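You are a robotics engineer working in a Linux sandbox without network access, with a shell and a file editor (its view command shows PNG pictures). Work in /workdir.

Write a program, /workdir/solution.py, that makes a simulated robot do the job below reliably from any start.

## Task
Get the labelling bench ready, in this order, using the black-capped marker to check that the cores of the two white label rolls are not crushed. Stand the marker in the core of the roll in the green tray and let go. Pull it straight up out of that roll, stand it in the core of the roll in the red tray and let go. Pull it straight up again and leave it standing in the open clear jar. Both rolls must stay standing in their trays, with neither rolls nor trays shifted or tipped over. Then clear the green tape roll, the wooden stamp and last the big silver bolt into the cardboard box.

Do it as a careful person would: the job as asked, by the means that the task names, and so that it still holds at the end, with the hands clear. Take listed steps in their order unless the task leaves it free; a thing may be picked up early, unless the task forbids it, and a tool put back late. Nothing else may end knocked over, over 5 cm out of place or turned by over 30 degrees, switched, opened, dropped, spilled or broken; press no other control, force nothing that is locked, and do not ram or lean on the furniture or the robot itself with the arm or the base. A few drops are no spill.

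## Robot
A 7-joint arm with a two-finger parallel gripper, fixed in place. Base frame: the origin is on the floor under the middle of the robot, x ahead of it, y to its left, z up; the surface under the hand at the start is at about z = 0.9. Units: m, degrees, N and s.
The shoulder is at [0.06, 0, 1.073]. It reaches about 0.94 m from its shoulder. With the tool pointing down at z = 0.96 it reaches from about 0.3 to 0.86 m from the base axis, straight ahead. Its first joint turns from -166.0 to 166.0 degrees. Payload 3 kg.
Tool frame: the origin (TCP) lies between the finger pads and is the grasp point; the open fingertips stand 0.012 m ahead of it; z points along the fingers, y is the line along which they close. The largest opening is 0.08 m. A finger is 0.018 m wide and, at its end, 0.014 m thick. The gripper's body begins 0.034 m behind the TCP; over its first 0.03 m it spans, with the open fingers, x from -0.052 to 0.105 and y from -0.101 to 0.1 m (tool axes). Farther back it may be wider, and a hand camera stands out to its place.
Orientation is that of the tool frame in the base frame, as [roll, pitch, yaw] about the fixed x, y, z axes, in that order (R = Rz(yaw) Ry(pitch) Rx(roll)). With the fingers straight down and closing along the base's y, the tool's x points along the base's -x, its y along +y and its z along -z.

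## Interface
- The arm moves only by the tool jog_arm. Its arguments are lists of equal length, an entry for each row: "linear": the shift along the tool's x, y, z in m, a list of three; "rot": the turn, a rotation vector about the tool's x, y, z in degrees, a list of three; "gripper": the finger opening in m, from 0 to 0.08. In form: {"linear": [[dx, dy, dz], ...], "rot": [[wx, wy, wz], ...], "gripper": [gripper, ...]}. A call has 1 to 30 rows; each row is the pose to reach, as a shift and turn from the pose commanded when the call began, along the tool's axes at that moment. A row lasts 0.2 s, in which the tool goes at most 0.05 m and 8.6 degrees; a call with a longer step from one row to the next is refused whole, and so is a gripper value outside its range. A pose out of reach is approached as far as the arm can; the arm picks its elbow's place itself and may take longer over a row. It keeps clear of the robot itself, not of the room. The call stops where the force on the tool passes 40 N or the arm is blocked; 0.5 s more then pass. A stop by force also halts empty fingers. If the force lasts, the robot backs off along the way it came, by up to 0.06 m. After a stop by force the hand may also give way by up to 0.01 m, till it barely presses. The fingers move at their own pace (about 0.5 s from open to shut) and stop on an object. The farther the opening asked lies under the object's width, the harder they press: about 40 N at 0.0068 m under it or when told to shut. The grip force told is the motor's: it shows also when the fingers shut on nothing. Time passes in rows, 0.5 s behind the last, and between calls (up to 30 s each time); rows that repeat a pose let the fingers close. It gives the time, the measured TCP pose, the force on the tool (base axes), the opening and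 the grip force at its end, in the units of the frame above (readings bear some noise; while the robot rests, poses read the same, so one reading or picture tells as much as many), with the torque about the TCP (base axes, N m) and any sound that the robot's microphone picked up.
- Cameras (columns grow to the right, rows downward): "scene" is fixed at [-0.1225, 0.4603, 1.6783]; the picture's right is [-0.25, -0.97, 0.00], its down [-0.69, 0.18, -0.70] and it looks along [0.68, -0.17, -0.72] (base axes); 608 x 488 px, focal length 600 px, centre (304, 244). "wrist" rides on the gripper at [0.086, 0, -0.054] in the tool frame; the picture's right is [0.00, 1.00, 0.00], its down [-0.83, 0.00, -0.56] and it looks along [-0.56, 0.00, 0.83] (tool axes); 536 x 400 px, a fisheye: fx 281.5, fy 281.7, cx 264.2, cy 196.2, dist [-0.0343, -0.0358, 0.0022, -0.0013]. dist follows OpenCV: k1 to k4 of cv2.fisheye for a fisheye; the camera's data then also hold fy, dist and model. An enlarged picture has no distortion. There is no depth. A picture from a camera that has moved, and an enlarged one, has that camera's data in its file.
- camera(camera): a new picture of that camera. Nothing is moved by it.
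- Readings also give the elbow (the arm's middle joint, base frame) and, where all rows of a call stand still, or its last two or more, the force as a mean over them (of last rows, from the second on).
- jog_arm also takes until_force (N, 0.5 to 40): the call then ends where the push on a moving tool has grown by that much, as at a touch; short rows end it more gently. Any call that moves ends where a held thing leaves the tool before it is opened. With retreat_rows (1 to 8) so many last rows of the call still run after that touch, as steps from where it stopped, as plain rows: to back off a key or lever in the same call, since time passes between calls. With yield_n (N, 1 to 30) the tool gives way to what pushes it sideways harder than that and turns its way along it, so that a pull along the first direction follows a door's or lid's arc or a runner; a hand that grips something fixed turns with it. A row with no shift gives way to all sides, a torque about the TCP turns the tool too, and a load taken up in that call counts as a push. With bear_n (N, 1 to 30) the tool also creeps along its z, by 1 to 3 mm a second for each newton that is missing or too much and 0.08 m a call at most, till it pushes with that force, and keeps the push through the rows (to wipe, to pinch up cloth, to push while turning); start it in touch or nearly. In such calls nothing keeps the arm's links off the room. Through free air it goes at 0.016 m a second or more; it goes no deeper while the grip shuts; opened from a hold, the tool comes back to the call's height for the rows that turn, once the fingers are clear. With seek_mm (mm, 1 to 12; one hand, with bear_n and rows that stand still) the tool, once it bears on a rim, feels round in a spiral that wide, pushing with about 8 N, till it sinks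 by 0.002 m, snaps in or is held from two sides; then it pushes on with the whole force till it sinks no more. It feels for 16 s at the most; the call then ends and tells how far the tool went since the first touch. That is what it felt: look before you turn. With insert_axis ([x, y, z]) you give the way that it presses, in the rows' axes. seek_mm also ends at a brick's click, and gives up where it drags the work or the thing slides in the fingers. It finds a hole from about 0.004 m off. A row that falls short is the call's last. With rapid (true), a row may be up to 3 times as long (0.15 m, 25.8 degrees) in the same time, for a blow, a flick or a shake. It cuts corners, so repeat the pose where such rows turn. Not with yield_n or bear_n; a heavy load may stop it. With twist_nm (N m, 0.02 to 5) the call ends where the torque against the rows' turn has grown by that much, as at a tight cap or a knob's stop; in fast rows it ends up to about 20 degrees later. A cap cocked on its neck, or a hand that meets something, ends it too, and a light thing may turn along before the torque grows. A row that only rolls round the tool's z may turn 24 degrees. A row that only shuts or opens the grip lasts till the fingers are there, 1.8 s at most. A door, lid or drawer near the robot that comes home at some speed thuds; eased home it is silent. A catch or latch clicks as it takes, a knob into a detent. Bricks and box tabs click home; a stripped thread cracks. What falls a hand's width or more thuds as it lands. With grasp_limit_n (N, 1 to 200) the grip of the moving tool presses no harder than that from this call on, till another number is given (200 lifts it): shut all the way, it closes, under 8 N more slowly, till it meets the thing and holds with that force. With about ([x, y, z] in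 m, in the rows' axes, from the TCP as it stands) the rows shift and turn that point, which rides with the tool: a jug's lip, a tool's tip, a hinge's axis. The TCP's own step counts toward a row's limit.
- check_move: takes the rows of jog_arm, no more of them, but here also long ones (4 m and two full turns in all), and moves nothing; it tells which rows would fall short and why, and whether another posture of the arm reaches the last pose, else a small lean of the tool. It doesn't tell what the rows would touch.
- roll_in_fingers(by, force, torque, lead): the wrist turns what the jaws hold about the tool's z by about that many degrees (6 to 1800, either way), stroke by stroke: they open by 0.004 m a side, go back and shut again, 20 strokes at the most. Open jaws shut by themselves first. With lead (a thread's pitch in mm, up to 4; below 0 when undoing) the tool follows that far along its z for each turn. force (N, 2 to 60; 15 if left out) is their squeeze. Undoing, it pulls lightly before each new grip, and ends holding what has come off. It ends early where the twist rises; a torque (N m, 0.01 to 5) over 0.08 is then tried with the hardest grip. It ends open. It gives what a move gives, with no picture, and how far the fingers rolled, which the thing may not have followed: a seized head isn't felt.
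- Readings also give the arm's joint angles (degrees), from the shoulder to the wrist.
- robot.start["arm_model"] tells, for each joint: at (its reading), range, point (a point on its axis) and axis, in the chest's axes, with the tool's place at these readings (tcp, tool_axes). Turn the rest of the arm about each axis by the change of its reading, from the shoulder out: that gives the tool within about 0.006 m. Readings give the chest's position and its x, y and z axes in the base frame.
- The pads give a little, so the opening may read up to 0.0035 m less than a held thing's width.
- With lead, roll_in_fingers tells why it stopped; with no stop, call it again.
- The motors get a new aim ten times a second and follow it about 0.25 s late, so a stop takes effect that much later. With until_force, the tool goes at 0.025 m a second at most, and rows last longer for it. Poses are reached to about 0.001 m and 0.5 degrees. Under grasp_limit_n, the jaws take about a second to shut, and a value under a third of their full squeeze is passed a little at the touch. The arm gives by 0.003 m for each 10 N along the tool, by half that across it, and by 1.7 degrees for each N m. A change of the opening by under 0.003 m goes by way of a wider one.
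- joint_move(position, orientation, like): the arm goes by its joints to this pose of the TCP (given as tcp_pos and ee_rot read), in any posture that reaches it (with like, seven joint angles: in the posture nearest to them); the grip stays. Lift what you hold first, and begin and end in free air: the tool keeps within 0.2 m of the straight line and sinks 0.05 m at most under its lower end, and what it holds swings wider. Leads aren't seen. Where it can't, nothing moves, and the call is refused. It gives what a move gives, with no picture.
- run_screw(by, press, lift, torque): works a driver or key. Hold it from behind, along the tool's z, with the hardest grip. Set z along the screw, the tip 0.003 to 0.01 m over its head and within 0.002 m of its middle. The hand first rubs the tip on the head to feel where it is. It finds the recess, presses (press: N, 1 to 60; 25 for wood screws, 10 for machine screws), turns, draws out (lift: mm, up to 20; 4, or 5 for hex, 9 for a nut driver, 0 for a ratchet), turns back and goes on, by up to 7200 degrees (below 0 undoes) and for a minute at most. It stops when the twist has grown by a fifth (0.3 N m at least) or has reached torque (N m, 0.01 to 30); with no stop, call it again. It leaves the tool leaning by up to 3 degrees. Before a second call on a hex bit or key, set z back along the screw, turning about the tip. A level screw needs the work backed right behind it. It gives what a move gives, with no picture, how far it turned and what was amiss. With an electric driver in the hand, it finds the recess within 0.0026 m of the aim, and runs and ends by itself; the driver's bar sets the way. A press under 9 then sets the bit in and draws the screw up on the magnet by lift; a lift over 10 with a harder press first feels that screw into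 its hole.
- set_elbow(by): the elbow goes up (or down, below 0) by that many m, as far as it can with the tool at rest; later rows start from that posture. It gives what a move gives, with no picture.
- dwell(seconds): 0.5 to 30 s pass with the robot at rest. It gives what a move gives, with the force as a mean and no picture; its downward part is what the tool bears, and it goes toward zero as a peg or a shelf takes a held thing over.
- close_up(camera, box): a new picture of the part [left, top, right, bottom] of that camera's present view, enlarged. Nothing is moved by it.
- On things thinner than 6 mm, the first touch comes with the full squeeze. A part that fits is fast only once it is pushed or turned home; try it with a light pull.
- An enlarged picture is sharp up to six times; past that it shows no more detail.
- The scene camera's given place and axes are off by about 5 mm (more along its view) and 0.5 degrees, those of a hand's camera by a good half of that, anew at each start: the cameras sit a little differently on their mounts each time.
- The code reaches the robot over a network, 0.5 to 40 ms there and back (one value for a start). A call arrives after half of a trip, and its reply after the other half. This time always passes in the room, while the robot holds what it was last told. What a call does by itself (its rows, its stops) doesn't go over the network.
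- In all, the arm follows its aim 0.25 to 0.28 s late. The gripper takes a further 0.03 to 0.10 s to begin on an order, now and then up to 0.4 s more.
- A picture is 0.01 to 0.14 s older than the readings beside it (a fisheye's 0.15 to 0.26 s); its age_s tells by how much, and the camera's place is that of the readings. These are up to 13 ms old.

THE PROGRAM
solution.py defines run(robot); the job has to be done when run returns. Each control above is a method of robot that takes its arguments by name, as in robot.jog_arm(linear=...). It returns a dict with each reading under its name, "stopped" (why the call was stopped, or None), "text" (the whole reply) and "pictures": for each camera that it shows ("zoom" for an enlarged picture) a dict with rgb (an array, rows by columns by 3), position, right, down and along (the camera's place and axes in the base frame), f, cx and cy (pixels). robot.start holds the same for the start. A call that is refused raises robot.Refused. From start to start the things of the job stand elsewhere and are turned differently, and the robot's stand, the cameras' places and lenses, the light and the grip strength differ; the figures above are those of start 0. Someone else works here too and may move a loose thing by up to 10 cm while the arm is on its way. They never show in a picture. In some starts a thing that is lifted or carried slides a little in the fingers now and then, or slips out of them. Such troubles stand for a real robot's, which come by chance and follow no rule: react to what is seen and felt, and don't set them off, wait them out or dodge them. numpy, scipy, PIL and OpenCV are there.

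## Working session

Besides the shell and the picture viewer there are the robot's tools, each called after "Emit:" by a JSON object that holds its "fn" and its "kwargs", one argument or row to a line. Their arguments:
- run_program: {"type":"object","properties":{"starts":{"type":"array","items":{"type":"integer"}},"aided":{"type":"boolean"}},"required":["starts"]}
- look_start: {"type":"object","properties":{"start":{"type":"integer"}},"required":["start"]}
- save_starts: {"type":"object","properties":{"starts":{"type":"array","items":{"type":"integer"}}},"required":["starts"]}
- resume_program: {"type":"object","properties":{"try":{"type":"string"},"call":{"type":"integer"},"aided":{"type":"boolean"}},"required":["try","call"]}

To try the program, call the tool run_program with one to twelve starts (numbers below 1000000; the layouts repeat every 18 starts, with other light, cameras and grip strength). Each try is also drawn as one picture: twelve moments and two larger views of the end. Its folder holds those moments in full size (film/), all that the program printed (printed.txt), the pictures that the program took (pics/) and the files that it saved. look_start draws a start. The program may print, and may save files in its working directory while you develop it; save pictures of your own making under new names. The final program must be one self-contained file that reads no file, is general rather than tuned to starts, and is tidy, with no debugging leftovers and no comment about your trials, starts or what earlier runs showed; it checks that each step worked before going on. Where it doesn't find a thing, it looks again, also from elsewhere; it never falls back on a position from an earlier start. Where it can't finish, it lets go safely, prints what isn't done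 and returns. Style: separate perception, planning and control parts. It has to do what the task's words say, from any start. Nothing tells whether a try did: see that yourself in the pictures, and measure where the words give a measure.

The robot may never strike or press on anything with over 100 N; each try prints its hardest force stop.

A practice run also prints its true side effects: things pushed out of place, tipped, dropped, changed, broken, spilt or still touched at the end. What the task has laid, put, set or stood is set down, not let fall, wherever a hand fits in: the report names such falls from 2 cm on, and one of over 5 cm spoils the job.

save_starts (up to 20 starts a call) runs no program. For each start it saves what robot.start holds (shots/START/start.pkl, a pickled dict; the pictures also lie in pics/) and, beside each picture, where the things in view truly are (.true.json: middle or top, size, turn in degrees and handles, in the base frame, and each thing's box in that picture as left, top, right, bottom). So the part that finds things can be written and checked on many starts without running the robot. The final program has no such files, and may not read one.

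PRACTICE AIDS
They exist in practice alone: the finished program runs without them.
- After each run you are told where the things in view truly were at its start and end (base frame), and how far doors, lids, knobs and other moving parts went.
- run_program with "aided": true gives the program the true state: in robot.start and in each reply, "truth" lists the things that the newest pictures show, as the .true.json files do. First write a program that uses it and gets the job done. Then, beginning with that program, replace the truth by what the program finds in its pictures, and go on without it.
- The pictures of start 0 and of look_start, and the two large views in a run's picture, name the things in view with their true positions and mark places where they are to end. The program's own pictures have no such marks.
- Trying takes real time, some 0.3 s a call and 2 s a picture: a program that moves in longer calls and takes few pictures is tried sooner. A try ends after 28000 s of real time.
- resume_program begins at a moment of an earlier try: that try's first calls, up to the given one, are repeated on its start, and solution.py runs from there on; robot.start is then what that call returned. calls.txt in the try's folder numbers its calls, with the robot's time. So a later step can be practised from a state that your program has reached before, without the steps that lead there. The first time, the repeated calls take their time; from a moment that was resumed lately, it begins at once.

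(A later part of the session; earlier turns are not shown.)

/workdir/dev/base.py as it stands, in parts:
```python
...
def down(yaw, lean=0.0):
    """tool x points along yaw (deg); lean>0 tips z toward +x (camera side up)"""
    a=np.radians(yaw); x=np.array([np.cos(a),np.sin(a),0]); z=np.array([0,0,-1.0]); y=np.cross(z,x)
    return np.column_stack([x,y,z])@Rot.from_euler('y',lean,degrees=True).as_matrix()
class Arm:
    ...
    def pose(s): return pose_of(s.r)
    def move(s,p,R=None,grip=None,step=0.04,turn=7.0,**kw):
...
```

```bash
cd /workdir/runs/002_start0; ls . pics film; head -c 1500 printed.txt; cat calls.txt | cut -c1-150 | head -12
```

```text
.:
calls.txt
film
film.png
pics
printed.txt
solution.py

film:
00_0s.png
01_6s.png
02_6s.png
03_11s.png
04_17s.png
05_17s.png
06_23s.png
07_23s.png
08_25s.png
09_28s.png
10_28s.png
11_28s.png

pics:
000_scene.json
000_scene.png
000_wrist.json
000_wrist.png
001_zoom.json
001_zoom.png
005_wrist.json
005_wrist.png
006_zoom.json
006_zoom.png
011_wrist.json
011_wrist.png
012_zoom.json
012_zoom.png
017_wrist.json
017_wrist.png
018_zoom.json
018_zoom.png
023_wrist.json
023_wrist.png
024_zoom.json
024_zoom.png
028_wrist.json
028_wrist.png
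029_zoom.json
029_zoom.png
033_scene.json
033_scene.png
035_scene.json
035_scene.png
{'name': 'marker pen', 'centre': [0.41, 0.31, 0.909], 'size': [0.135, 0.02, 0.018], 'yaw': -132.0, 'tilt': 0, 'foot_top_z': [0.9, 0.918]}
3.04 times; it has an f, cx and cy of its own {'position': array([-0.1225,  0.4603,  1.6783]), 'right': array([-0.248 , -0.9688,  0.    ]), 'down': array([-0.6933,  0.1775, -0.6985]), 'along': array([ 0.6767, -0.1732, -0.7156]), 'f': 1824.0, 'cx': 12.2, 'cy': 741.8, 'age_s': 0.09}
marker pen 1.755608320236206 clock: 4.2
tcp_pos: [0.4087, 0.3108, 1.0182]
ee_rot: [179.9, -0.2, -160.0]
contact_force: [-0.2, -0.1, 1.4]
moment: [0.02, 0.0, 0.02]
gripper_width: 0.0801
gripper_force: 0.1
joint angles: [29.8, -10.0, 11.7, 138.1, 2.8, 51.9, 19.6]
elbow: [0.0738, 0.0255, 1.3961]
joints allow a turn about the tool's z of: [100.0, -230.0]
chest position: [0.0002, -0.0001, 1.0731]
chest axes: [[1.0, 0.0, 0.0], [0.0, 1.0, 0.0], [0.0, 0.0, 1.0]] []
taken
{'position': array([0.3276, 0.2815, 1.0737]), 'right': array([-3.418e-01,  9.397e-01,  1.000e-04]), 'down': array([0.7791, 0.2833, 0.5592]), 'along': array([ 0.5254,  0.1913, -0.8291]), 'f': 476.5, 'cx': 239.3, 'cy': 397.1, 'age_s': 0.184} (536, 536, 3)
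pass tray 1.8066215515136719 clock: 8.3
tcp_pos: [0.551, 0.4391, 1.0579]
ee_rot: [179.8, 0.3, -160.0]
contact_force: [-0.1, 0.2, 0.6]
moment: [0.0, -0.02, 0.01]
gripper_width: 0.0801
gripper_force: 0.0
joint angles: [30.6, 20.2, 13.0, 93.8, -4.9, 66.2, 24.8]
elbow: [0.2089, 0.1094, 1.3397]
joints allow a turn about the tool's z of: [100.0, -260.0]
chest po1 0.1 s close_up
2 1.4 s jog_arm
3 2.8 s jog_arm
4 4.2 s jog_arm
5 4.2 s camera
6 4.2 s close_up
7 5.6 s jog_arm
8 7.2 s jog_arm
9 8.3 s jog_arm
10 8.4 s camera
11 8.4 s close_up
12 9.6 s jog_arm
```

```bash
cd /workdir; cat > dev/mont.py <<'EOF'
import sys, cv2, numpy as np, os
out=sys.argv[1]; cols=int(sys.argv[2]); scale=float(sys.argv[3]); fs=sys.argv[4:]
ims=[cv2.imread(f) for f in fs]
ims=[cv2.resize(i,None,fx=scale,fy=scale,interpolation=cv2.INTER_AREA if scale<1 else cv2.INTER_CUBIC) for i in ims]
H=max(i.shape[0] for i in ims); W=max(i.shape[1] for i in ims)
rows=(len(ims)+cols-1)//cols
M=np.zeros((rows*H,cols*W,3),np.uint8)
for k,(i,f) in enumerate(zip(ims,fs)):
    y,x=(k//cols)*H,(k%cols)*W
    M[y:y+i.shape[0],x:x+i.shape[1]]=i
    cv2.putText(M,os.path.basename(f)[:-4],(x+3,y+14),0,0.45,(0,255,255),1)
cv2.imwrite(out,M)
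EOF
cd runs/002_start0/pics; python3 ../../../dev/mont.py /workdir/pics/a.png 3 1 001_zoom.png 006_zoom.png 012_zoom.png 018_zoom.png 024_zoom.png 029_zoom.png;  python3 ../../../dev/mont.py /workdir/pics/b.png 3 1 005_wrist.png 011_wrist.png 017_wrist.png 028_wrist.png 033_scene.png 035_scene.png
```

```text
(no output)
```

View /workdir/pics/a.png

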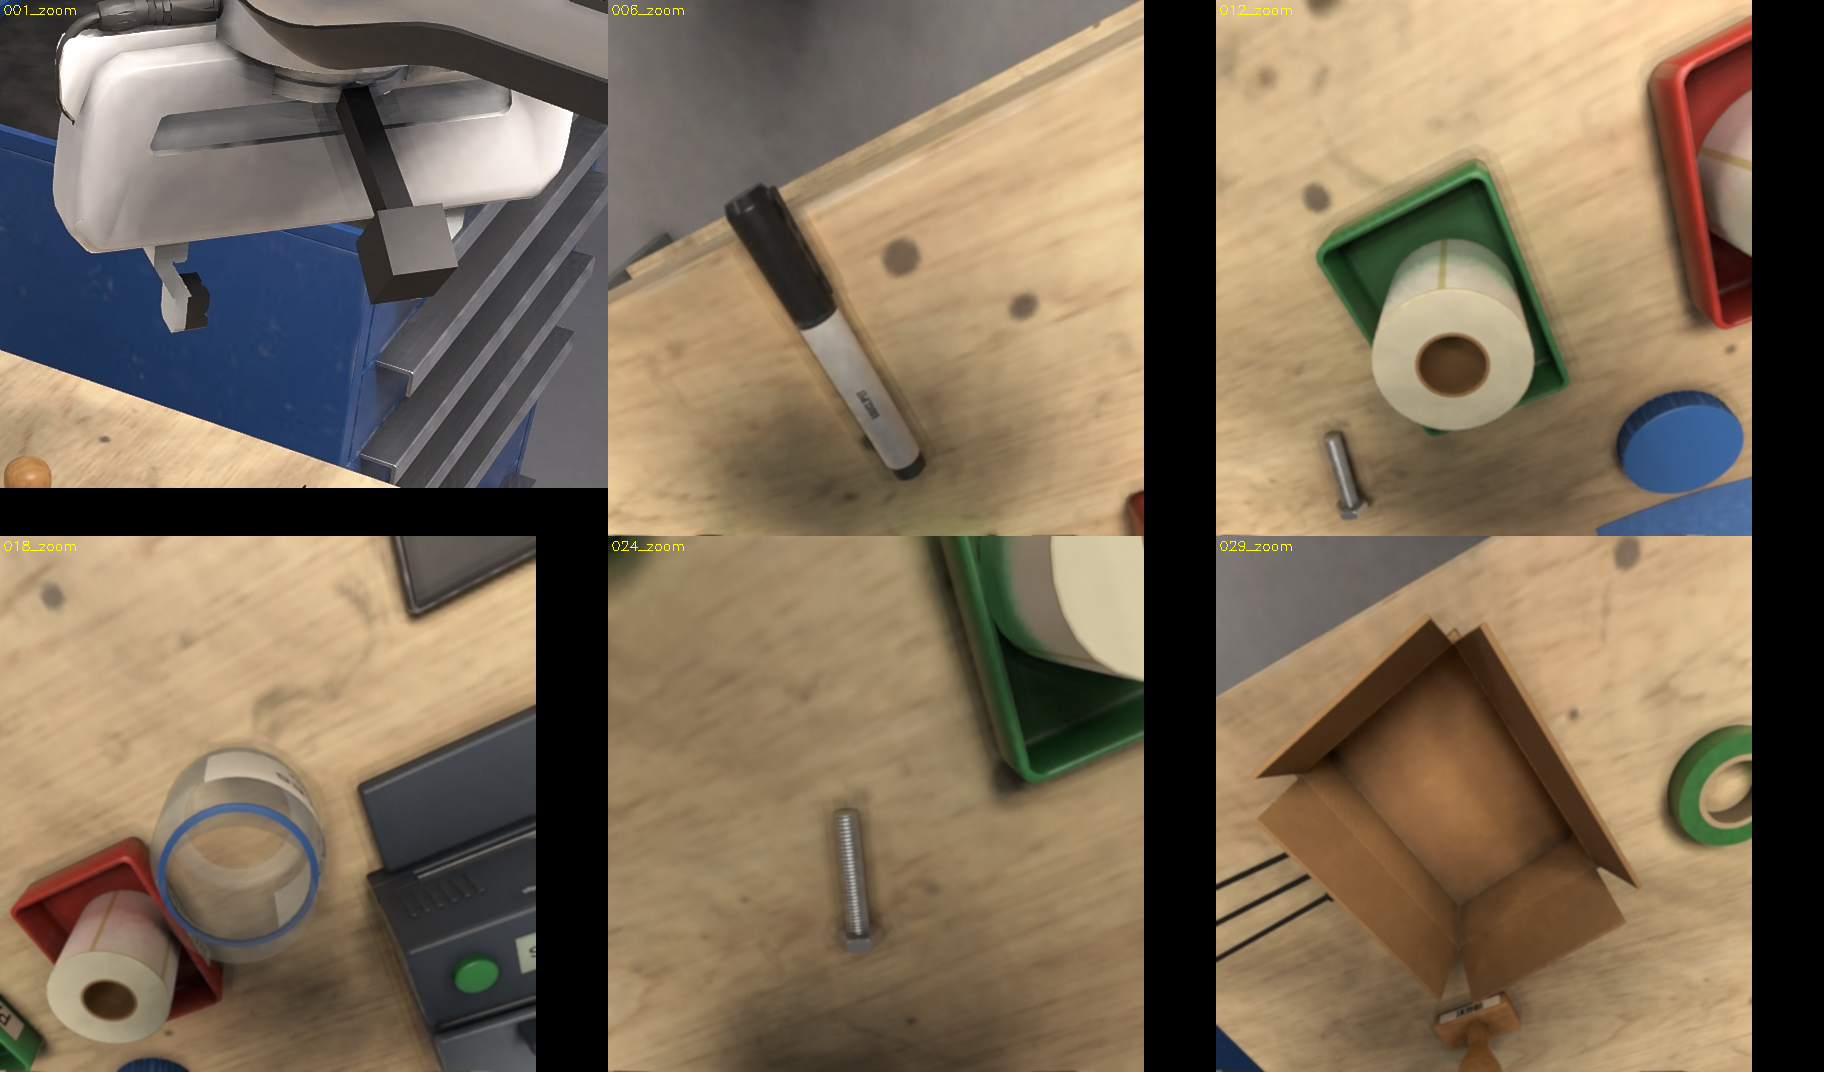

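View /workdir/pics/b.png

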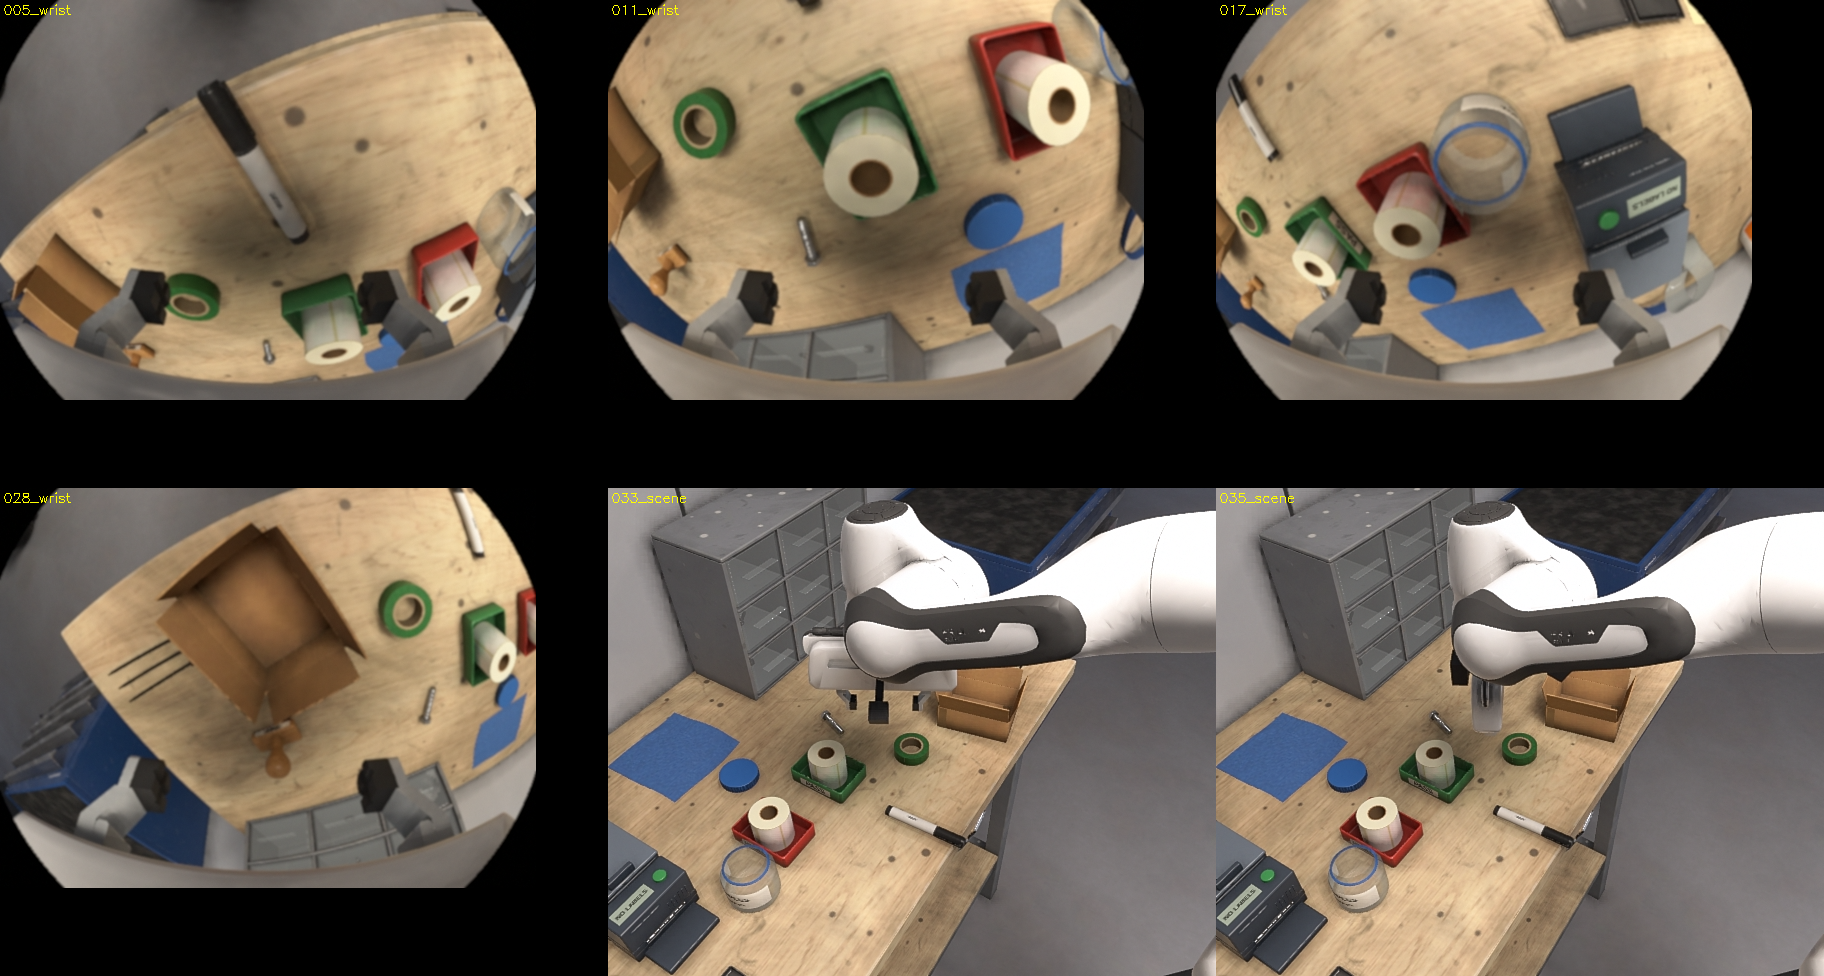

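```bash
cd /workdir; cat >> dev/base.py <<'EOF'
def project(pic,P):
    d=np.atleast_2d(P)-pic['position']
    x,y,z=d@pic['right'],d@pic['down'],d@pic['along']
    return np.column_stack([pic['cx']+pic['f']*x/z,pic['cy']+pic['f']*y/z])
EOF
cat dev/base.py > solution.py; cat >> solution.py <<'EOF'
def run(robot):
    a=Arm(robot)
    sc=robot.start['pictures']['scene']
    p=np.array([0.47,0.15,1.10])
    a.move([*p[:2],1.2]); 
    out=[]
    v=sc['position']-p; v/=np.linalg.norm(v)
    az=np.degrees(np.arctan2(v[1],v[0]))
    for k,(yaw,roll) in enumerate(((az-90,0),(az-90,35),(az-180,0))):
        R=down(yaw)
        if roll:
            ax=np.cross(v,[0,0,1]); ax/=np.linalg.norm(ax)
            R=Rot.from_rotvec(ax*roll,degrees=True).as_matrix()@R
        a.move(p,R); a.move(p,R)
        print(a.r['text'])
        u=project(sc,p-0.09*R[:,2])[0]
        z=robot.close_up(camera='scene',box=[int(max(0,u[0]-150)),int(max(0,u[1]-120)),int(u[0]+150),int(u[1]+120)])
        out.append((z['pictures']['zoom'],a.pose))
    pickle.dump(out,open('hand.pkl','wb'))
EOF
```

```text
(no output)
```

Emit:
{"fn": "run_program", "kwargs": {
  "starts": [12]
}}

```text
start 12: the program ran to its end; ended at 11 s after 10 calls; force stops 0; side effects: none; picture: runs/003_start12/film.png
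truly, at the start (base frame, m): marker pen middle [0.366, 0.274, 0.909], turned -42.0 degrees; pass tray middle [0.481, 0.368, 0.914], turned -135.0 degrees; table stand middle [-0.675, -1.715, 0.37], turned -135.0 degrees; reject tray middle [0.382, 0.467, 0.914], turned -135.0 degrees; sample jar middle [0.477, 0.532, 0.941], turned -127.0 degrees; insulating tape middle [0.529, 0.107, 0.909], turned -55.0 degrees; cardboard box middle [0.712, 0.151, 0.944], turned -159.0 degrees; rubber stamp middle [0.796, 0.266, 0.939], turned -16.0 degrees; bolt middle [0.464, 0.066, 0.909], turned 149.0 degrees; label roll middle [0.481, 0.368, 0.933], turned -135.0 degrees; label roll middle [0.382, 0.467, 0.933], turned -135.0 degrees; print button middle [0.299, 0.613, 0.976], slid to -0.0 (shut 0.0, open 0.002); top left fixings cabinet drawer middle [0.807, 0.48, 1.132], slid to 0.0 (shut 0.0, open 0.125); jar lid middle [0.435, 0.603, 0.907], turned 161.0 degrees
truly, at the end (base frame, m): marker pen middle [0.366, 0.274, 0.909], turned -42.0 degrees; pass tray middle [0.481, 0.368, 0.914], turned -135.0 degrees; table stand middle [-0.675, -1.715, 0.37], turned -135.0 degrees; reject tray middle [0.382, 0.467, 0.914], turned -135.0 degrees; sample jar middle [0.477, 0.532, 0.941], turned -127.0 degrees; insulating tape middle [0.529, 0.107, 0.909], turned -55.0 degrees; cardboard box middle [0.712, 0.151, 0.944], turned -159.0 degrees; rubber stamp middle [0.796, 0.266, 0.939], turned -16.0 degrees; bolt middle [0.464, 0.066, 0.909], turned 149.0 degrees; label roll middle [0.481, 0.368, 0.933], turned -135.0 degrees; label roll middle [0.382, 0.467, 0.933], turned -135.0 degrees; cable tie middle [0.67, -0.041, 0.902], turned -45.0 degrees; cable tie middle [0.685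, -0.026, 0.902], turned -42.0 degrees; cable tie middle [0.7, -0.011, 0.902], turned -39.0 degrees
truly, parts that move: print button slides from 0 (shut) to 2 (open) mm: -0 at the start, -0 to -0 on the way, -0 at the end; top left fixings cabinet drawer slides from 0 (shut) to 125 (open) mm: 0 at the start, 0 to 0 on the way, 0 at the end
clock: 4.0
tcp_pos: [0.4712, 0.1499, 1.1005]
ee_rot: [-179.8, -0.1, -142.7]
contact_force: [0.7, 0.1, 1.4]
moment: [0.0, 0.01, 0.01]
gripper_width: 0.08
gripper_force: 0.0
joint angles: [37.4, -21.2, -15.9, 135.7, -6.5, 64.9, -11.9]
elbow: [0.0412, -0.0428, 1.3964]
joints allow a turn about the tool's z of: [140.0, -240.0]
chest position: [-0.0002, 0.0001, 1.0731]
chest axes: [[1.0, 0.0, 0.0], [0.0, 1.0, 0.0], [0.0, 0.0, 1.0]]
clock: 6.3
tcp_pos: [0.4705, 0.1502, 1.0998]
ee_rot: [-144.8, 0.0, -142.5]
contact_force: [-0.3, -0.9, 0.7]
moment: [-0.05, -0.01, 0.02]
gripper_width: 0.08
gripper_force: 0.2
joint angles: [31.5, -22.1, 0.9, 141.3, -39.5, 63.5, 13.9]
elbow: [0.0232, -0.022, 1.3981]
joints allow a turn about the tool's z of: [110.0, -230.0]
chest position: [-0.0002, 0.0001, 1.0731]
chest axes: [[1.0, 0.0, 0.0], [0.0, 1.0, -0.0001], [0.0, 0.0001, 1.0]]
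clock: 10.5
tcp_pos: [0.4702, 0.1499, 1.1006]
ee_rot: [179.8, -0.2, 127.2]
contact_force: [0.6, 0.7, -0.2]
moment: [0.01, -0.01, -0.01]
gripper_width: 0.08
gripper_force: 0.1
joint angles: [23.9, -20.7, -3.6, 136.0, -1.2, 64.5, 73.9]
elbow: [0.0306, -0.0184, 1.396]
joints allow a turn about the tool's z of: [50.0, -330.0]
chest position: [-0.0002, 0.0001, 1.0731]
chest axes: [[1.0, 0.0, 0.0], [0.0, 1.0, 0.0], [0.0, 0.0, 1.0]]
```

```bash
cd /workdir; python3 -c "
import sys; sys.path.insert(0,'dev')
from base import *
out=pickle.load(open('runs/003_start12/hand.pkl','rb'))
ims=[]
for k,(pic,(p,R)) in enumerate(out):
    # rectify on the tool's plane
    s=2500
    a=(np.arange(700)-350)/s; b=(np.arange(850)-780)/s
    A,B=np.meshgrid(a,b)
    ax=R[:,0] if k<2 else R[:,1]
    P=p+A[...,None]*ax+B[...,None]*R[:,2]
    uv=project(pic,P.reshape(-1,3)).reshape(850,700,2).astype(np.float32)
    im=cv2.remap(pic['rgb'][...,::-1].copy(),uv[...,0],uv[...,1],cv2.INTER_LINEAR)
    for g in np.arange(-0.3,0.15,0.05):
        cv2.line(im,(int(350+g*s),0),(int(350+g*s),850),(0,255,0),1); cv2.line(im,(0,int(780+g*s)),(700,int(780+g*s)),(0,255,0),1)
    ims.append(im)
cv2.imwrite('pics/a.png',np.hstack(ims))
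"
```

```text
(no output)
```

View /workdir/pics/a.png

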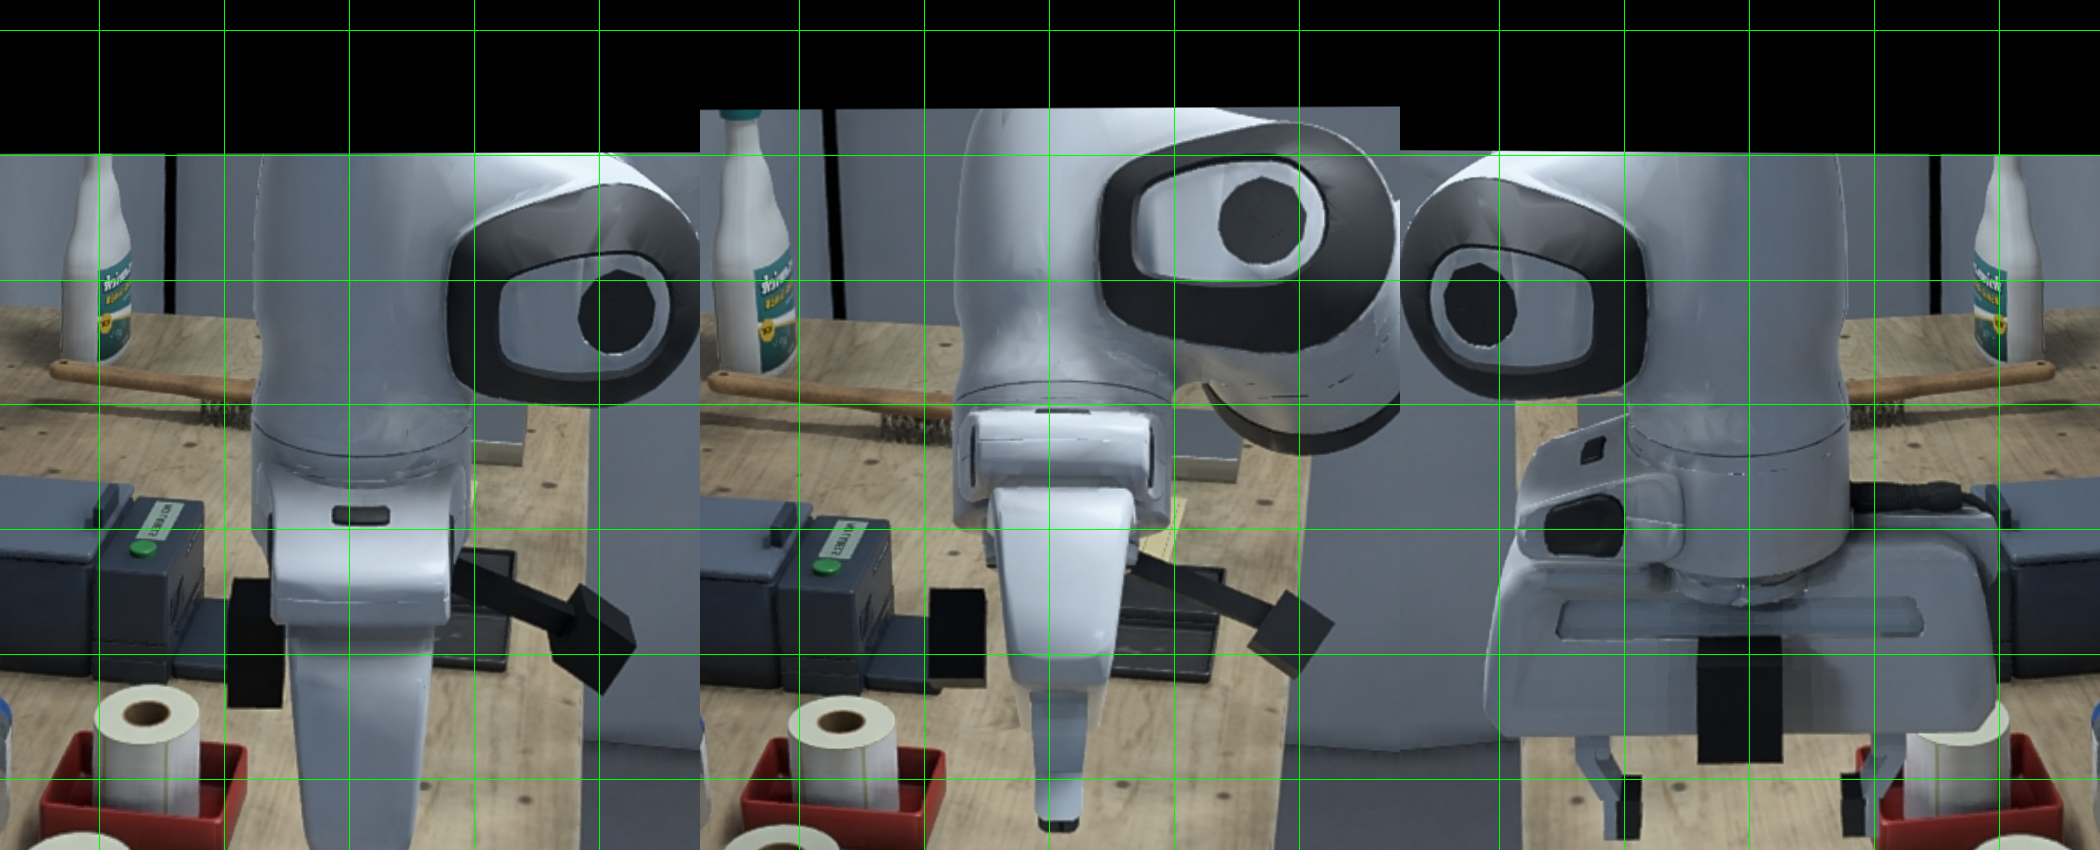

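```bash
cd /workdir; cat > dev/collect.py <<'EOF'
def run(robot):
    a=Arm(robot)
    T={}
    def note(r):
        for x in r.get('truth',[]):
            if x['name']!='label roll': T[x['name']]=x
    note(robot.start)
    out={}
    def shot(tag,box=None,cam='wrist'):
        r=robot.camera(camera=cam) if box is None else robot.close_up(camera=cam,box=box)
        note(r)
        out[tag]=dict(pic=r['pictures'][cam if box is None else 'zoom'],pose=a.pose,q=a.r['joint angles'],truth=r.get('truth'))
    def go(p,psi,lean=0):
        p0,R0=a.pose
        az=np.degrees(np.arctan2(p[1],p[0]-0.06))
        cur=go.psi
        n=int(abs(psi-cur)//120)+1
        for k in range(1,n+1):
            a.move(p0+(np.array(p)-p0)*k/n,down(cur+(psi-cur)*k/n,lean if k==n else 0))
        go.psi=psi
        a.r=robot.dwell(seconds=0.5)
    go.psi=180
    names=['marker pen','pass tray','reject tray','sample jar','insulating tape','cardboard box','rubber stamp','bolt']
    C=np.array([T[n]['centre'] for n in names if n in T])
    azs=np.degrees(np.arctan2(C[:,1],C[:,0]-0.06)); azc=(azs.min()+azs.max())/2
    def pol(r,az,z): return [0.06+r*np.cos(np.radians(az)),r*np.sin(np.radians(az)),z]
    a.move([*a.pose[0][:2],1.26])
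    for k,(r,da,dpsi,lean) in enumerate(((0.5,22,180,0),(0.55,-22,180,0),(0.68,-15,270,15),(0.68,12,100,15))):
        go(pol(r,azc+da,1.26),azc+da+dpsi,lean); shot(f's{k}')
    shot('scene',cam='scene')
    g=np.array(T['pass tray']['centre']); az=np.degrees(np.arctan2(g[1],g[0]-0.06))
    for k,(dpsi,lean) in enumerate(((90,25),(180,0),(300,25))):
        R=down(az+dpsi,lean)
        cam=np.array([g[0],g[1],0.96])-0.22*(R@np.array([-0.4,0,0.917]))
        go(cam-R@np.array([0.086,0,-0.054]),az+dpsi,lean); shot(f'c{k}'); shot(f'cz{k}',[204,90,324,210])
    for name in ['marker pen','sample jar','insulating tape','cardboard box','rubber stamp','bolt']:
        c=np.array(T[name]['centre']); az=np.degrees(np.arctan2(c[1],c[0]-0.06)); r=min(0.72,np.hypot(c[1],c[0]-0.06))
        go(pol(r,az,1.22),az+180)
        go(pol(r,az,1.1),az+180); shot(name)
        a.move(pol(r,az,1.22))
    out['T']=T; out['start']=robot.start
    pickle.dump(out,open('data.pkl','wb'))
EOF
cat dev/base.py dev/collect.py > solution.py
```

```text
(no output)
```

Emit:
{"fn": "run_program", "kwargs": {
  "starts": [0,3],
  "aided": true
}}

```text
start 0: the program ran to its end; ended at 76 s after 65 calls; force stops 0; side effects: none; picture: runs/004_start0/film.png
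truly, at the start (base frame, m): marker pen middle [0.41, 0.31, 0.909], turned -132.0 degrees; pass tray middle [0.552, 0.438, 0.914], turned -135.0 degrees; table stand middle [-0.605, -1.644, 0.37], turned -135.0 degrees; reject tray middle [0.453, 0.537, 0.914], turned -135.0 degrees; sample jar middle [0.366, 0.574, 0.941], turned -135.0 degrees; insulating tape middle [0.575, 0.291, 0.909], turned -128.0 degrees; cardboard box middle [0.633, 0.149, 0.944], turned 57.0 degrees; rubber stamp middle [0.793, 0.226, 0.939], turned -44.0 degrees; bolt middle [0.674, 0.414, 0.909], turned -155.0 degrees; label roll middle [0.552, 0.438, 0.933], turned -135.0 degrees; label roll middle [0.453, 0.537, 0.933], turned -135.0 degrees
truly, at the end (base frame, m): marker pen middle [0.41, 0.31, 0.909], turned -132.0 degrees; pass tray middle [0.552, 0.438, 0.914], turned -135.0 degrees; reject tray middle [0.453, 0.537, 0.914], turned -135.0 degrees; sample jar middle [0.366, 0.574, 0.941], turned -135.0 degrees; insulating tape middle [0.575, 0.291, 0.909], turned -128.0 degrees; cardboard box middle [0.633, 0.149, 0.944], turned 57.0 degrees; rubber stamp middle [0.793, 0.226, 0.939], turned -44.0 degrees; bolt middle [0.674, 0.414, 0.909], turned -155.0 degrees; label roll middle [0.552, 0.438, 0.933], turned -135.0 degrees; label roll middle [0.453, 0.537, 0.933], turned -135.0 degrees; top left fixings cabinet drawer middle [0.877, 0.551, 1.132], slid to 0.0 (shut 0.0, open 0.125); middle left fixings cabinet drawer middle [0.877, 0.551, 1.035], slid to 0.0 (shut 0.0, open 0.125); top middle fixings cabinet drawer middle [0.969, 0.46, 1.132], slid to 0.0 (shut 0.0, open 0.125); wing nut middle [0.878, 0.552, 1.018], turned -45.0 degrees; jar lid middle [0.587, 0.586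, 0.907], turned 49.0 degrees; middle middle fixings cabinet drawer middle [0.969, 0.46, 1.035], slid to 0.0 (shut 0.0, open 0.125)
truly, parts that move: print button slides from 0 (shut) to 2 (open) mm: -0 at the start, -0 to -0 on the way, -0 at the end; printer lid turns from 0 (shut) to 105 (open) degrees: -0 at the start, -0 to -0 on the way, -0 at the end; top left fixings cabinet drawer slides from 0 (shut) to 125 (open) mm: 0 at the start, 0 to 0 on the way, 0 at the end; top middle fixings cabinet drawer slides from 0 (shut) to 125 (open) mm: 0 at the start, 0 to 0 on the way, 0 at the end; middle left fixings cabinet drawer slides from 0 (shut) to 125 (open) mm: 0 at the start, 0 to 0 on the way, 0 at the end; top right fixings cabinet drawer slides from 0 (shut) to 125 (open) mm: 0 at the start, 0 to 0 on the way, 0 at the end; middle middle fixings cabinet drawer slides from 0 (shut) to 125 (open) mm: 0 at the start, 0 to 0 on the way, 0 at the end; right workbench drawer slides from 0 (shut) to 415 (open) mm: 0 at the start, 0 to 0 on the way, 0 at the end

start 3: the program ran to its end; ended at 79 s after 64 calls; force stops 0; side effects: none; picture: runs/004_start3/film.png
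truly, at the start (base frame, m): marker pen middle [0.429, 0.192, 0.909], turned 132.0 degrees; pass tray middle [0.516, 0.403, 0.914], turned -135.0 degrees; table stand middle [-0.64, -1.679, 0.37], turned -135.0 degrees; reject tray middle [0.417, 0.502, 0.914], turned -135.0 degrees; sample jar middle [0.308, 0.332, 0.941], turned 95.0 degrees; insulating tape middle [0.661, 0.128, 0.909], turned -164.0 degrees; cardboard box middle [0.844, 0.225, 0.944], turned -145.0 degrees; rubber stamp middle [0.694, 0.532, 0.939], turned -166.0 degrees; bolt middle [0.561, 0.227, 0.909], turned 32.0 degrees; label roll middle [0.516, 0.403, 0.933], turned -135.0 degrees; label roll middle [0.417, 0.502, 0.933], turned -135.0 degrees
truly, at the end (base frame, m): marker pen middle [0.429, 0.192, 0.909], turned 132.0 degrees; pass tray middle [0.516, 0.403, 0.914], turned -135.0 degrees; reject tray middle [0.417, 0.502, 0.914], turned -135.0 degrees; sample jar middle [0.308, 0.332, 0.941], turned 95.0 degrees; insulating tape middle [0.661, 0.128, 0.909], turned -164.0 degrees; cardboard box middle [0.844, 0.225, 0.944], turned -145.0 degrees; rubber stamp middle [0.694, 0.532, 0.939], turned -166.0 degrees; bolt middle [0.561, 0.227, 0.909], turned 32.0 degrees; label roll middle [0.516, 0.403, 0.933], turned -135.0 degrees; label roll middle [0.417, 0.502, 0.933], turned -135.0 degrees; cable tie middle [0.735, 0.024, 0.902], turned -39.0 degrees; cable tie middle [0.721, 0.009, 0.902], turned -42.0 degrees; cable tie middle [0.706, -0.006, 0.902], turned -45.0 degrees; top left fixings cabinet drawer middle [0.842, 0.516, 1.132], slid to 0.0 (shut 0.0, open 0.125); top middle fixings cabinet drawer middle [0.933, 0.424, 1.132], slid to 0.0 (shut 0.0, open 0.125); middle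 left fixings cabinet drawer middle [0.842, 0.516, 1.035], slid to 0.0 (shut 0.0, open 0.125)
truly, parts that move: print button slides from 0 (shut) to 2 (open) mm: -0 at the start, -0 to -0 on the way, -0 at the end; printer lid turns from 0 (shut) to 105 (open) degrees: -0 at the start, -0 to -0 on the way, -0 at the end; top middle fixings cabinet drawer slides from 0 (shut) to 125 (open) mm: 0 at the start, 0 to 0 on the way, 0 at the end; top left fixings cabinet drawer slides from 0 (shut) to 125 (open) mm: 0 at the start, 0 to 0 on the way, 0 at the end; top right fixings cabinet drawer slides from 0 (shut) to 125 (open) mm: 0 at the start, 0 to 0 on the way, 0 at the end; middle middle fixings cabinet drawer slides from 0 (shut) to 125 (open) mm: 0 at the start, 0 to 0 on the way, 0 at the end; middle left fixings cabinet drawer slides from 0 (shut) to 125 (open) mm: 0 at the start, 0 to 0 on the way, 0 at the end; bottom left fixings cabinet drawer slides from 0 (shut) to 125 (open) mm: 0 at the start, 0 to 0 on the way, 0 at the end
```

```bash
cd /workdir; python3 -c "
import pickle,cv2,numpy as np
d=pickle.load(open('runs/004_start3/data.pkl','rb'))
ks=['s0','s1','s2','s3','c0','c1','c2','rubber stamp']
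ims=[d[k]['pic']['rgb'][...,::-1] for k in ks]
cv2.imwrite('pics/a.png',np.vstack([np.hstack(ims[:4]),np.hstack(ims[4:])]))
for k in d:
    if k not in('T','start'): print(k,d[k]['q'])
print([ (k,v.get('centre'),v.get('size')) for k,v in d['T'].items() if 'cabinet' in k][:2])
"
```

```text
s0 [27.1, -11.5, 25.0, 102.3, 4.7, 88.0, -3.9]
s1 [7.3, -0.4, 4.1, 91.0, 0.1, 89.5, 0.0]
s2 [15.7, 31.2, 13.5, 47.7, -22.2, 103.4, -85.6]
s3 [34.3, 40.7, 15.8, 31.1, 5.1, 111.3, 83.3]
scene [34.3, 40.7, 15.8, 31.1, 5.1, 111.3, 83.3]
c0 [17.4, 13.8, 12.5, 98.2, 22.4, 75.0, 70.9]
cz0 [17.4, 13.8, 12.5, 98.2, 22.4, 75.0, 70.9]
c1 [21.6, 9.3, 21.2, 102.1, -3.6, 69.3, 2.5]
cz1 [21.6, 9.3, 21.2, 102.1, -3.6, 69.3, 2.5]
c2 [23.7, 1.1, 29.2, 116.9, -28.9, 57.4, -93.7]
cz2 [23.7, 1.1, 29.2, 116.9, -28.9, 57.4, -93.7]
marker pen [4.1, -26.2, 21.1, 139.0, 10.0, 65.9, -8.5]
sample jar [17.1, -29.7, 32.3, 139.2, 16.9, 67.3, -13.6]
insulating tape [-2.1, 10.7, 15.3, 101.2, -3.2, 68.6, 2.3]
cardboard box [6.9, 33.1, 13.4, 67.5, -7.3, 80.1, 3.4]
rubber stamp [32.9, 33.4, 10.6, 66.4, -5.7, 81.0, 2.8]
bolt [23.0, -1.2, 1.5, 115.6, -0.2, 65.6, 0.4]
[('top middle fixings cabinet drawer', [0.933, 0.424, 1.132], None), ('top left fixings cabinet drawer', [0.842, 0.516, 1.132], None)]
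```

View /workdir/pics/a.png

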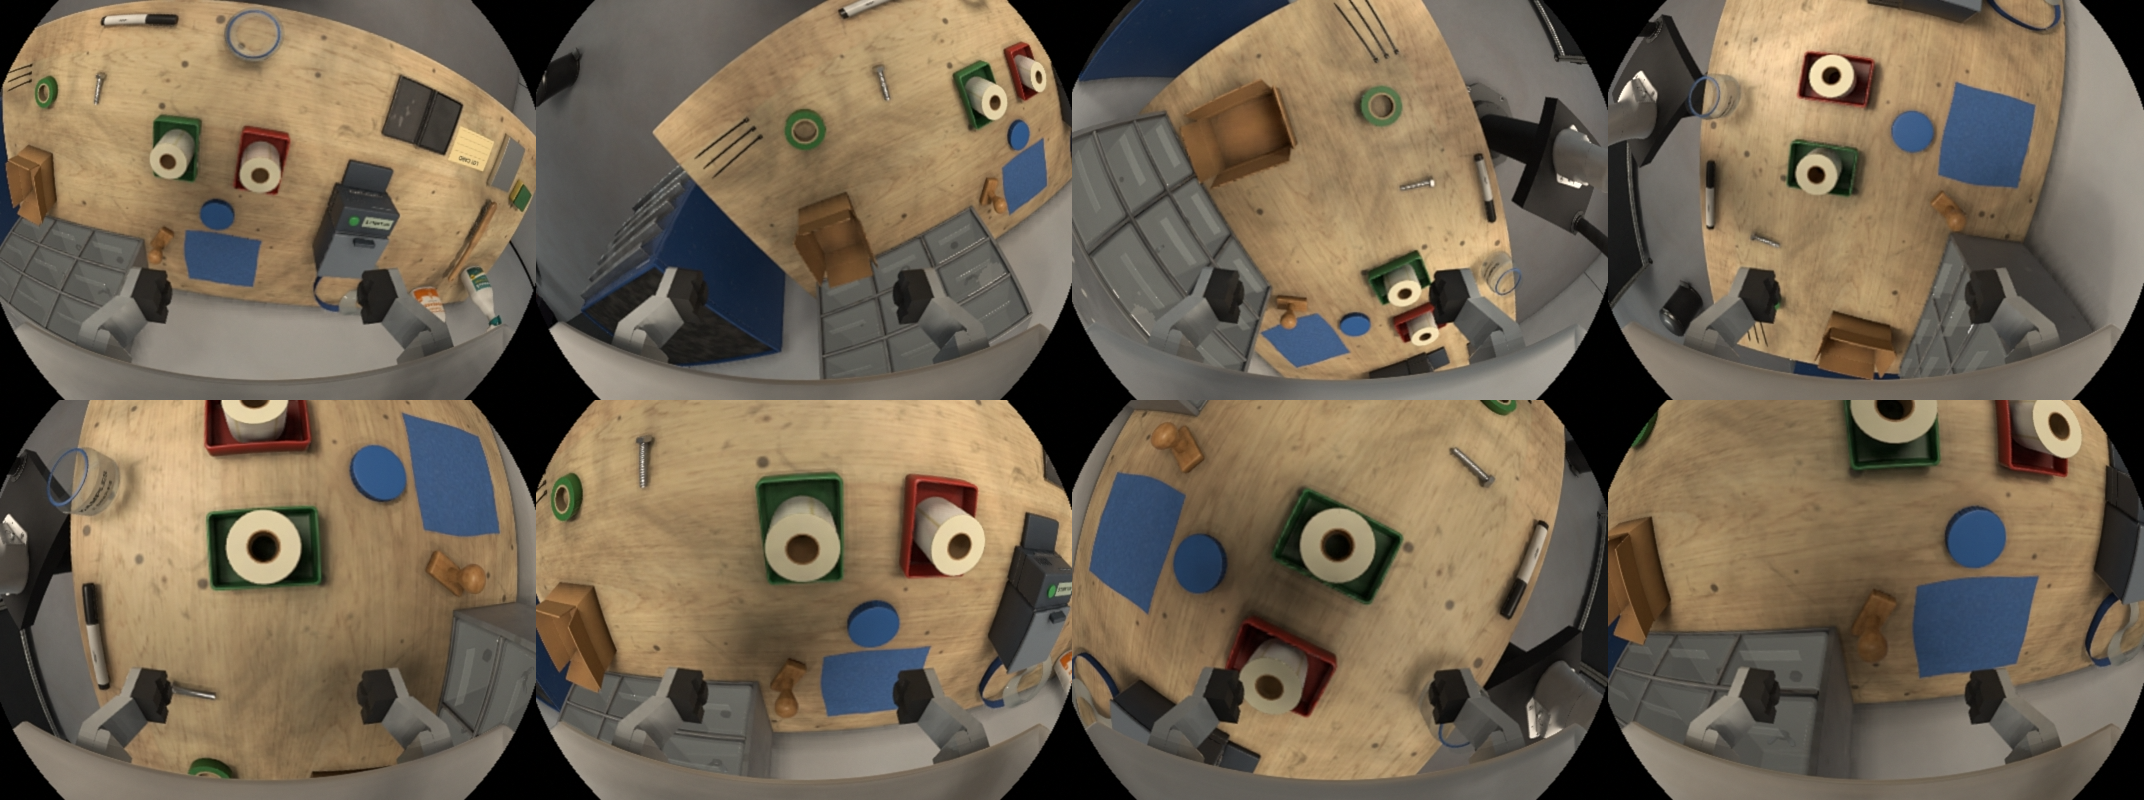

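```bash
cd /workdir; cat > dev/cal.py <<'EOF'
import numpy as np, cv2, pickle, sys
from scipy.spatial.transform import Rotation as Rot
from scipy.optimize import least_squares
class View:
    def __init__(s,pic,corr=np.zeros(6)):
        s.rgb=pic['rgb']; s.f=np.array([pic['f'],pic.get('fy',pic['f'])]); s.c=np.array([pic['cx'],pic['cy']])
        s.dist=pic.get('dist'); s.p0=np.array(pic['position'],float)
        s.A0=Rot.from_matrix(np.column_stack([pic['right'],pic['down'],pic['along']])).as_matrix(); s.set(corr)
    def set(s,c):
        s.p=s.p0+s.A0@c[:3]; s.A=s.A0@Rot.from_rotvec(c[3:6]).as_matrix(); return s
    def project(s,P):
        d=(np.asarray(P)-s.p)@s.A
        if s.dist is None: return s.c+s.f*d[...,:2]/np.maximum(d[...,2:],1e-6)
        r=np.hypot(d[...,0],d[...,1])+1e-12; t=np.minimum(np.arctan2(r,d[...,2]),1.25); t2=t*t; k=s.dist
        td=t*(1+t2*(k[0]+t2*(k[1]+t2*(k[2]+t2*k[3]))))
        return s.c+s.f*d[...,:2]*(td/r)[...,None]
    def local(s,uv):
        m=(np.asarray(uv,float)-s.c)/s.f
        if s.dist is None: return np.concatenate([m,np.ones_like(m[...,:1])],-1)
        td=np.hypot(m[...,0],m[...,1])+1e-12; t=td.copy(); k=s.dist
        for _ in range(12):
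            t2=t*t; t=np.minimum(td/(1+t2*(k[0]+t2*(k[1]+t2*(k[2]+t2*k[3])))),1.25)
        return np.concatenate([m*(np.sin(t)/td)[...,None],np.cos(t)[...,None]],-1)
    def onz(s,uv,z):
        d=s.local(uv)@s.A.T
        return s.p+d*((z-s.p[2])/d[...,2])[...,None]
    def ortho(s,img,o,res,n,z):
        X,Y=np.meshgrid(o[0]+res*np.arange(n),o[1]+res*np.arange(n))
        uv=s.project(np.dstack([X,Y,np.full_like(X,z)])).astype(np.float32)
        return cv2.remap(img,uv[...,0],uv[...,1],cv2.INTER_LINEAR)
def wood(v):
    L=np.log(cv2.GaussianBlur(v.rgb.astype(np.float32),(0,0),1)+4)
    a=L[...,0]-L[...,1]; b=L[...,1]-L[...,2]
    m=(a>0.08)&(a<0.3)&(b>0.15)&(b<0.5)&(L[...,1]>4)
    a0,b0=np.median(a[m]),np.median(b[m])
    m=(abs(a-a0)<0.06)&(abs(b-b0)<0.12)&(L[...,1]>3.5)
    m=cv2.morphologyEx(m.astype(np.uint8),cv2.MORPH_CLOSE,np.ones((5,5)))
    m[:3]=0;m[-3:]=0;m[:,:3]=0;m[:,-3:]=0
    return m
def matches(va,vb,centre,z=0.9,res=0.001,n=800):
    o=np.array(centre)-res*n/2; I=[];M=[]
    for v in (va,vb):
        g=np.log(v.rgb.astype(np.float32).mean(2)+4)
        g=v.ortho(g,o,res,n,z); I.append(cv2.GaussianBlur(g,(0,0),1.2)-cv2.GaussianBlur(g,(0,0),5))
        M.append(v.ortho(wood(v),o,res,n,z))
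    h=16;s=14
    m=cv2.erode(M[0]&M[1],np.ones((2*h+13,2*h+13)),borderValue=0)
    m[:h+s]=0;m[-h-s-1:]=0;m[:,:h+s]=0;m[:,-h-s-1:]=0
    pts=cv2.goodFeaturesToTrack(I[0],60,0.02,20,mask=m,blockSize=15)
    A=[];B=[]
    for x,y in ([] if pts is None else pts[:,0].astype(int)):
        c=cv2.matchTemplate(I[1][y-h-s:y+h+s+1,x-h-s:x+h+s+1],I[0][y-h:y+h+1,x-h:x+h+1],cv2.TM_CCOEFF_NORMED)
        j,i=np.unravel_index(c.argmax(),c.shape)
        if c[j,i]<0.7 or min(i,j)==0 or max(i,j)==2*s: continue
        w=c[j-1:j+2,i-1:i+2].astype(float); gy,gx=(w[2,1]-w[0,1])/2,(w[1,2]-w[1,0])/2
        hxy=(w[2,2]+w[0,0]-w[0,2]-w[2,0])/4
        H=np.array([[w[1,2]+w[1,0]-2*w[1,1],hxy],[hxy,w[2,1]+w[0,1]-2*w[1,1]]])
        if np.linalg.eigvalsh(H).max()>-0.004: continue
        d=-np.linalg.solve(H,[gx,gy])
        A.append([*(o+res*np.array([x,y])),z]); B.append([*(o+res*(np.array([x+i-s,y+j-s])+d)),z])
    if not A: return None
    return va.local(va.project(np.array(A))),vb.local(vb.project(np.array(B)))
def calib(V,centre,freez=True,verbose=True):
    P=[(a,b,matches(a,b,centre)) for i,a in enumerate(V) for b in V[:i]]; P=[p for p in P if p[2] is not None]
    def res(x):
        for v in V: v.set(x)
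        out=[]
        for a,b,(la,lb) in P:
            e=[]
            for v,l in((a,la),(b,lb)):
                d=l@v.A.T; e.append(v.p[:2]+d[:,:2]*((0.9+x[6]-v.p[2])/d[:,2:]))
            out.append((e[0]-e[1]).ravel()/0.0005)
        return np.concatenate(out+[x/np.array([.005]*3+[.01]*3+[0.005 if freez else 1e-5])])
    r=least_squares(res,np.zeros(7),loss='soft_l1',x_scale=1e-3)
    e=res(r.x)[:-7]*0.5
    if verbose: print('n',len(e)//2,'med',np.median(abs(e)).round(3),'t mm',(r.x[:3]*1e3).round(2),'w deg',np.degrees(r.x[3:6]).round(3),'z',(r.x[6]*1e3).round(2))
    return r.x
if __name__=='__main__':
  for run in sys.argv[1:]:
    d=pickle.load(open(run+'/data.pkl','rb')); g=d['T']['pass tray']['centre'][:2]
    for ks in (['s0','s1','s2','s3'],['c0','c1','c2'],['s0','s1','s2','s3','c0','c1','c2'],['c0','c1','c2','marker pen','sample jar','bolt','insulating tape','s2']):
        for fz in (True,False):
            calib([View(d[k]['pic']) for k in ks],g,fz)
EOF
time python3 dev/cal.py runs/004_start0 runs/004_start3
```

```text
n 111 med 0.264 t mm [ 0.75 -0.64 -3.36] w deg [ 0.159  0.037 -0.043] z -0.21
n 111 med 0.27 t mm [ 0.77 -0.55 -3.53] w deg [ 0.159  0.036 -0.043] z -0.0
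n 59 med 0.183 t mm [ 0.63 -1.16  0.98] w deg [ 0.163 -0.056  0.3  ] z 2.43
n 59 med 0.187 t mm [ 0.67  0.56 -8.46] w deg [ 0.163 -0.051  0.288] z 0.0
n 520 med 0.339 t mm [ 0.28 -0.45 -4.34] w deg [ 0.129  0.087 -0.045] z 0.74
n 520 med 0.352 t mm [ 0.29 -0.6  -3.73] w deg [ 0.143  0.087 -0.041] z 0.01
n 725 med 0.239 t mm [ 0.39 -0.47 -4.44] w deg [ 0.109  0.061 -0.022] z 0.93
n 725 med 0.258 t mm [ 0.41 -0.78 -3.66] w deg [ 0.114  0.057 -0.014] z 0.01
n 131 med 0.135 t mm [ 0.67 -0.21 -5.72] w deg [ 0.107 -0.163 -0.133] z 1.27
n 131 med 0.205 t mm [ 0.67 -0.97 -4.76] w deg [ 0.08  -0.16  -0.131] z 0.0
n 154 med 0.123 t mm [ 0.98  0.77 -8.08] w deg [ 0.194 -0.271 -0.003] z 1.32
n 154 med 0.122 t mm [  0.99   1.81 -13.81] w deg [ 0.189 -0.263 -0.033] z 0.0
n 693 med 0.208 t mm [ 0.52  0.   -6.1 ] w deg [ 0.119 -0.152 -0.142] z 1.63
n 693 med 0.222 t mm [ 0.54 -0.25 -5.35] w deg [ 0.126 -0.152 -0.141] z 0.76
n 739 med 0.212 t mm [ 0.59 -0.2  -5.82] w deg [ 0.1   -0.173 -0.146] z 1.26
n 739 med 0.239 t mm [ 0.62 -0.62 -4.95] w deg [ 0.091 -0.18  -0.147] z 0.29
real	1m59.245s
user	1m39.704s
sys	0m24.534s
```

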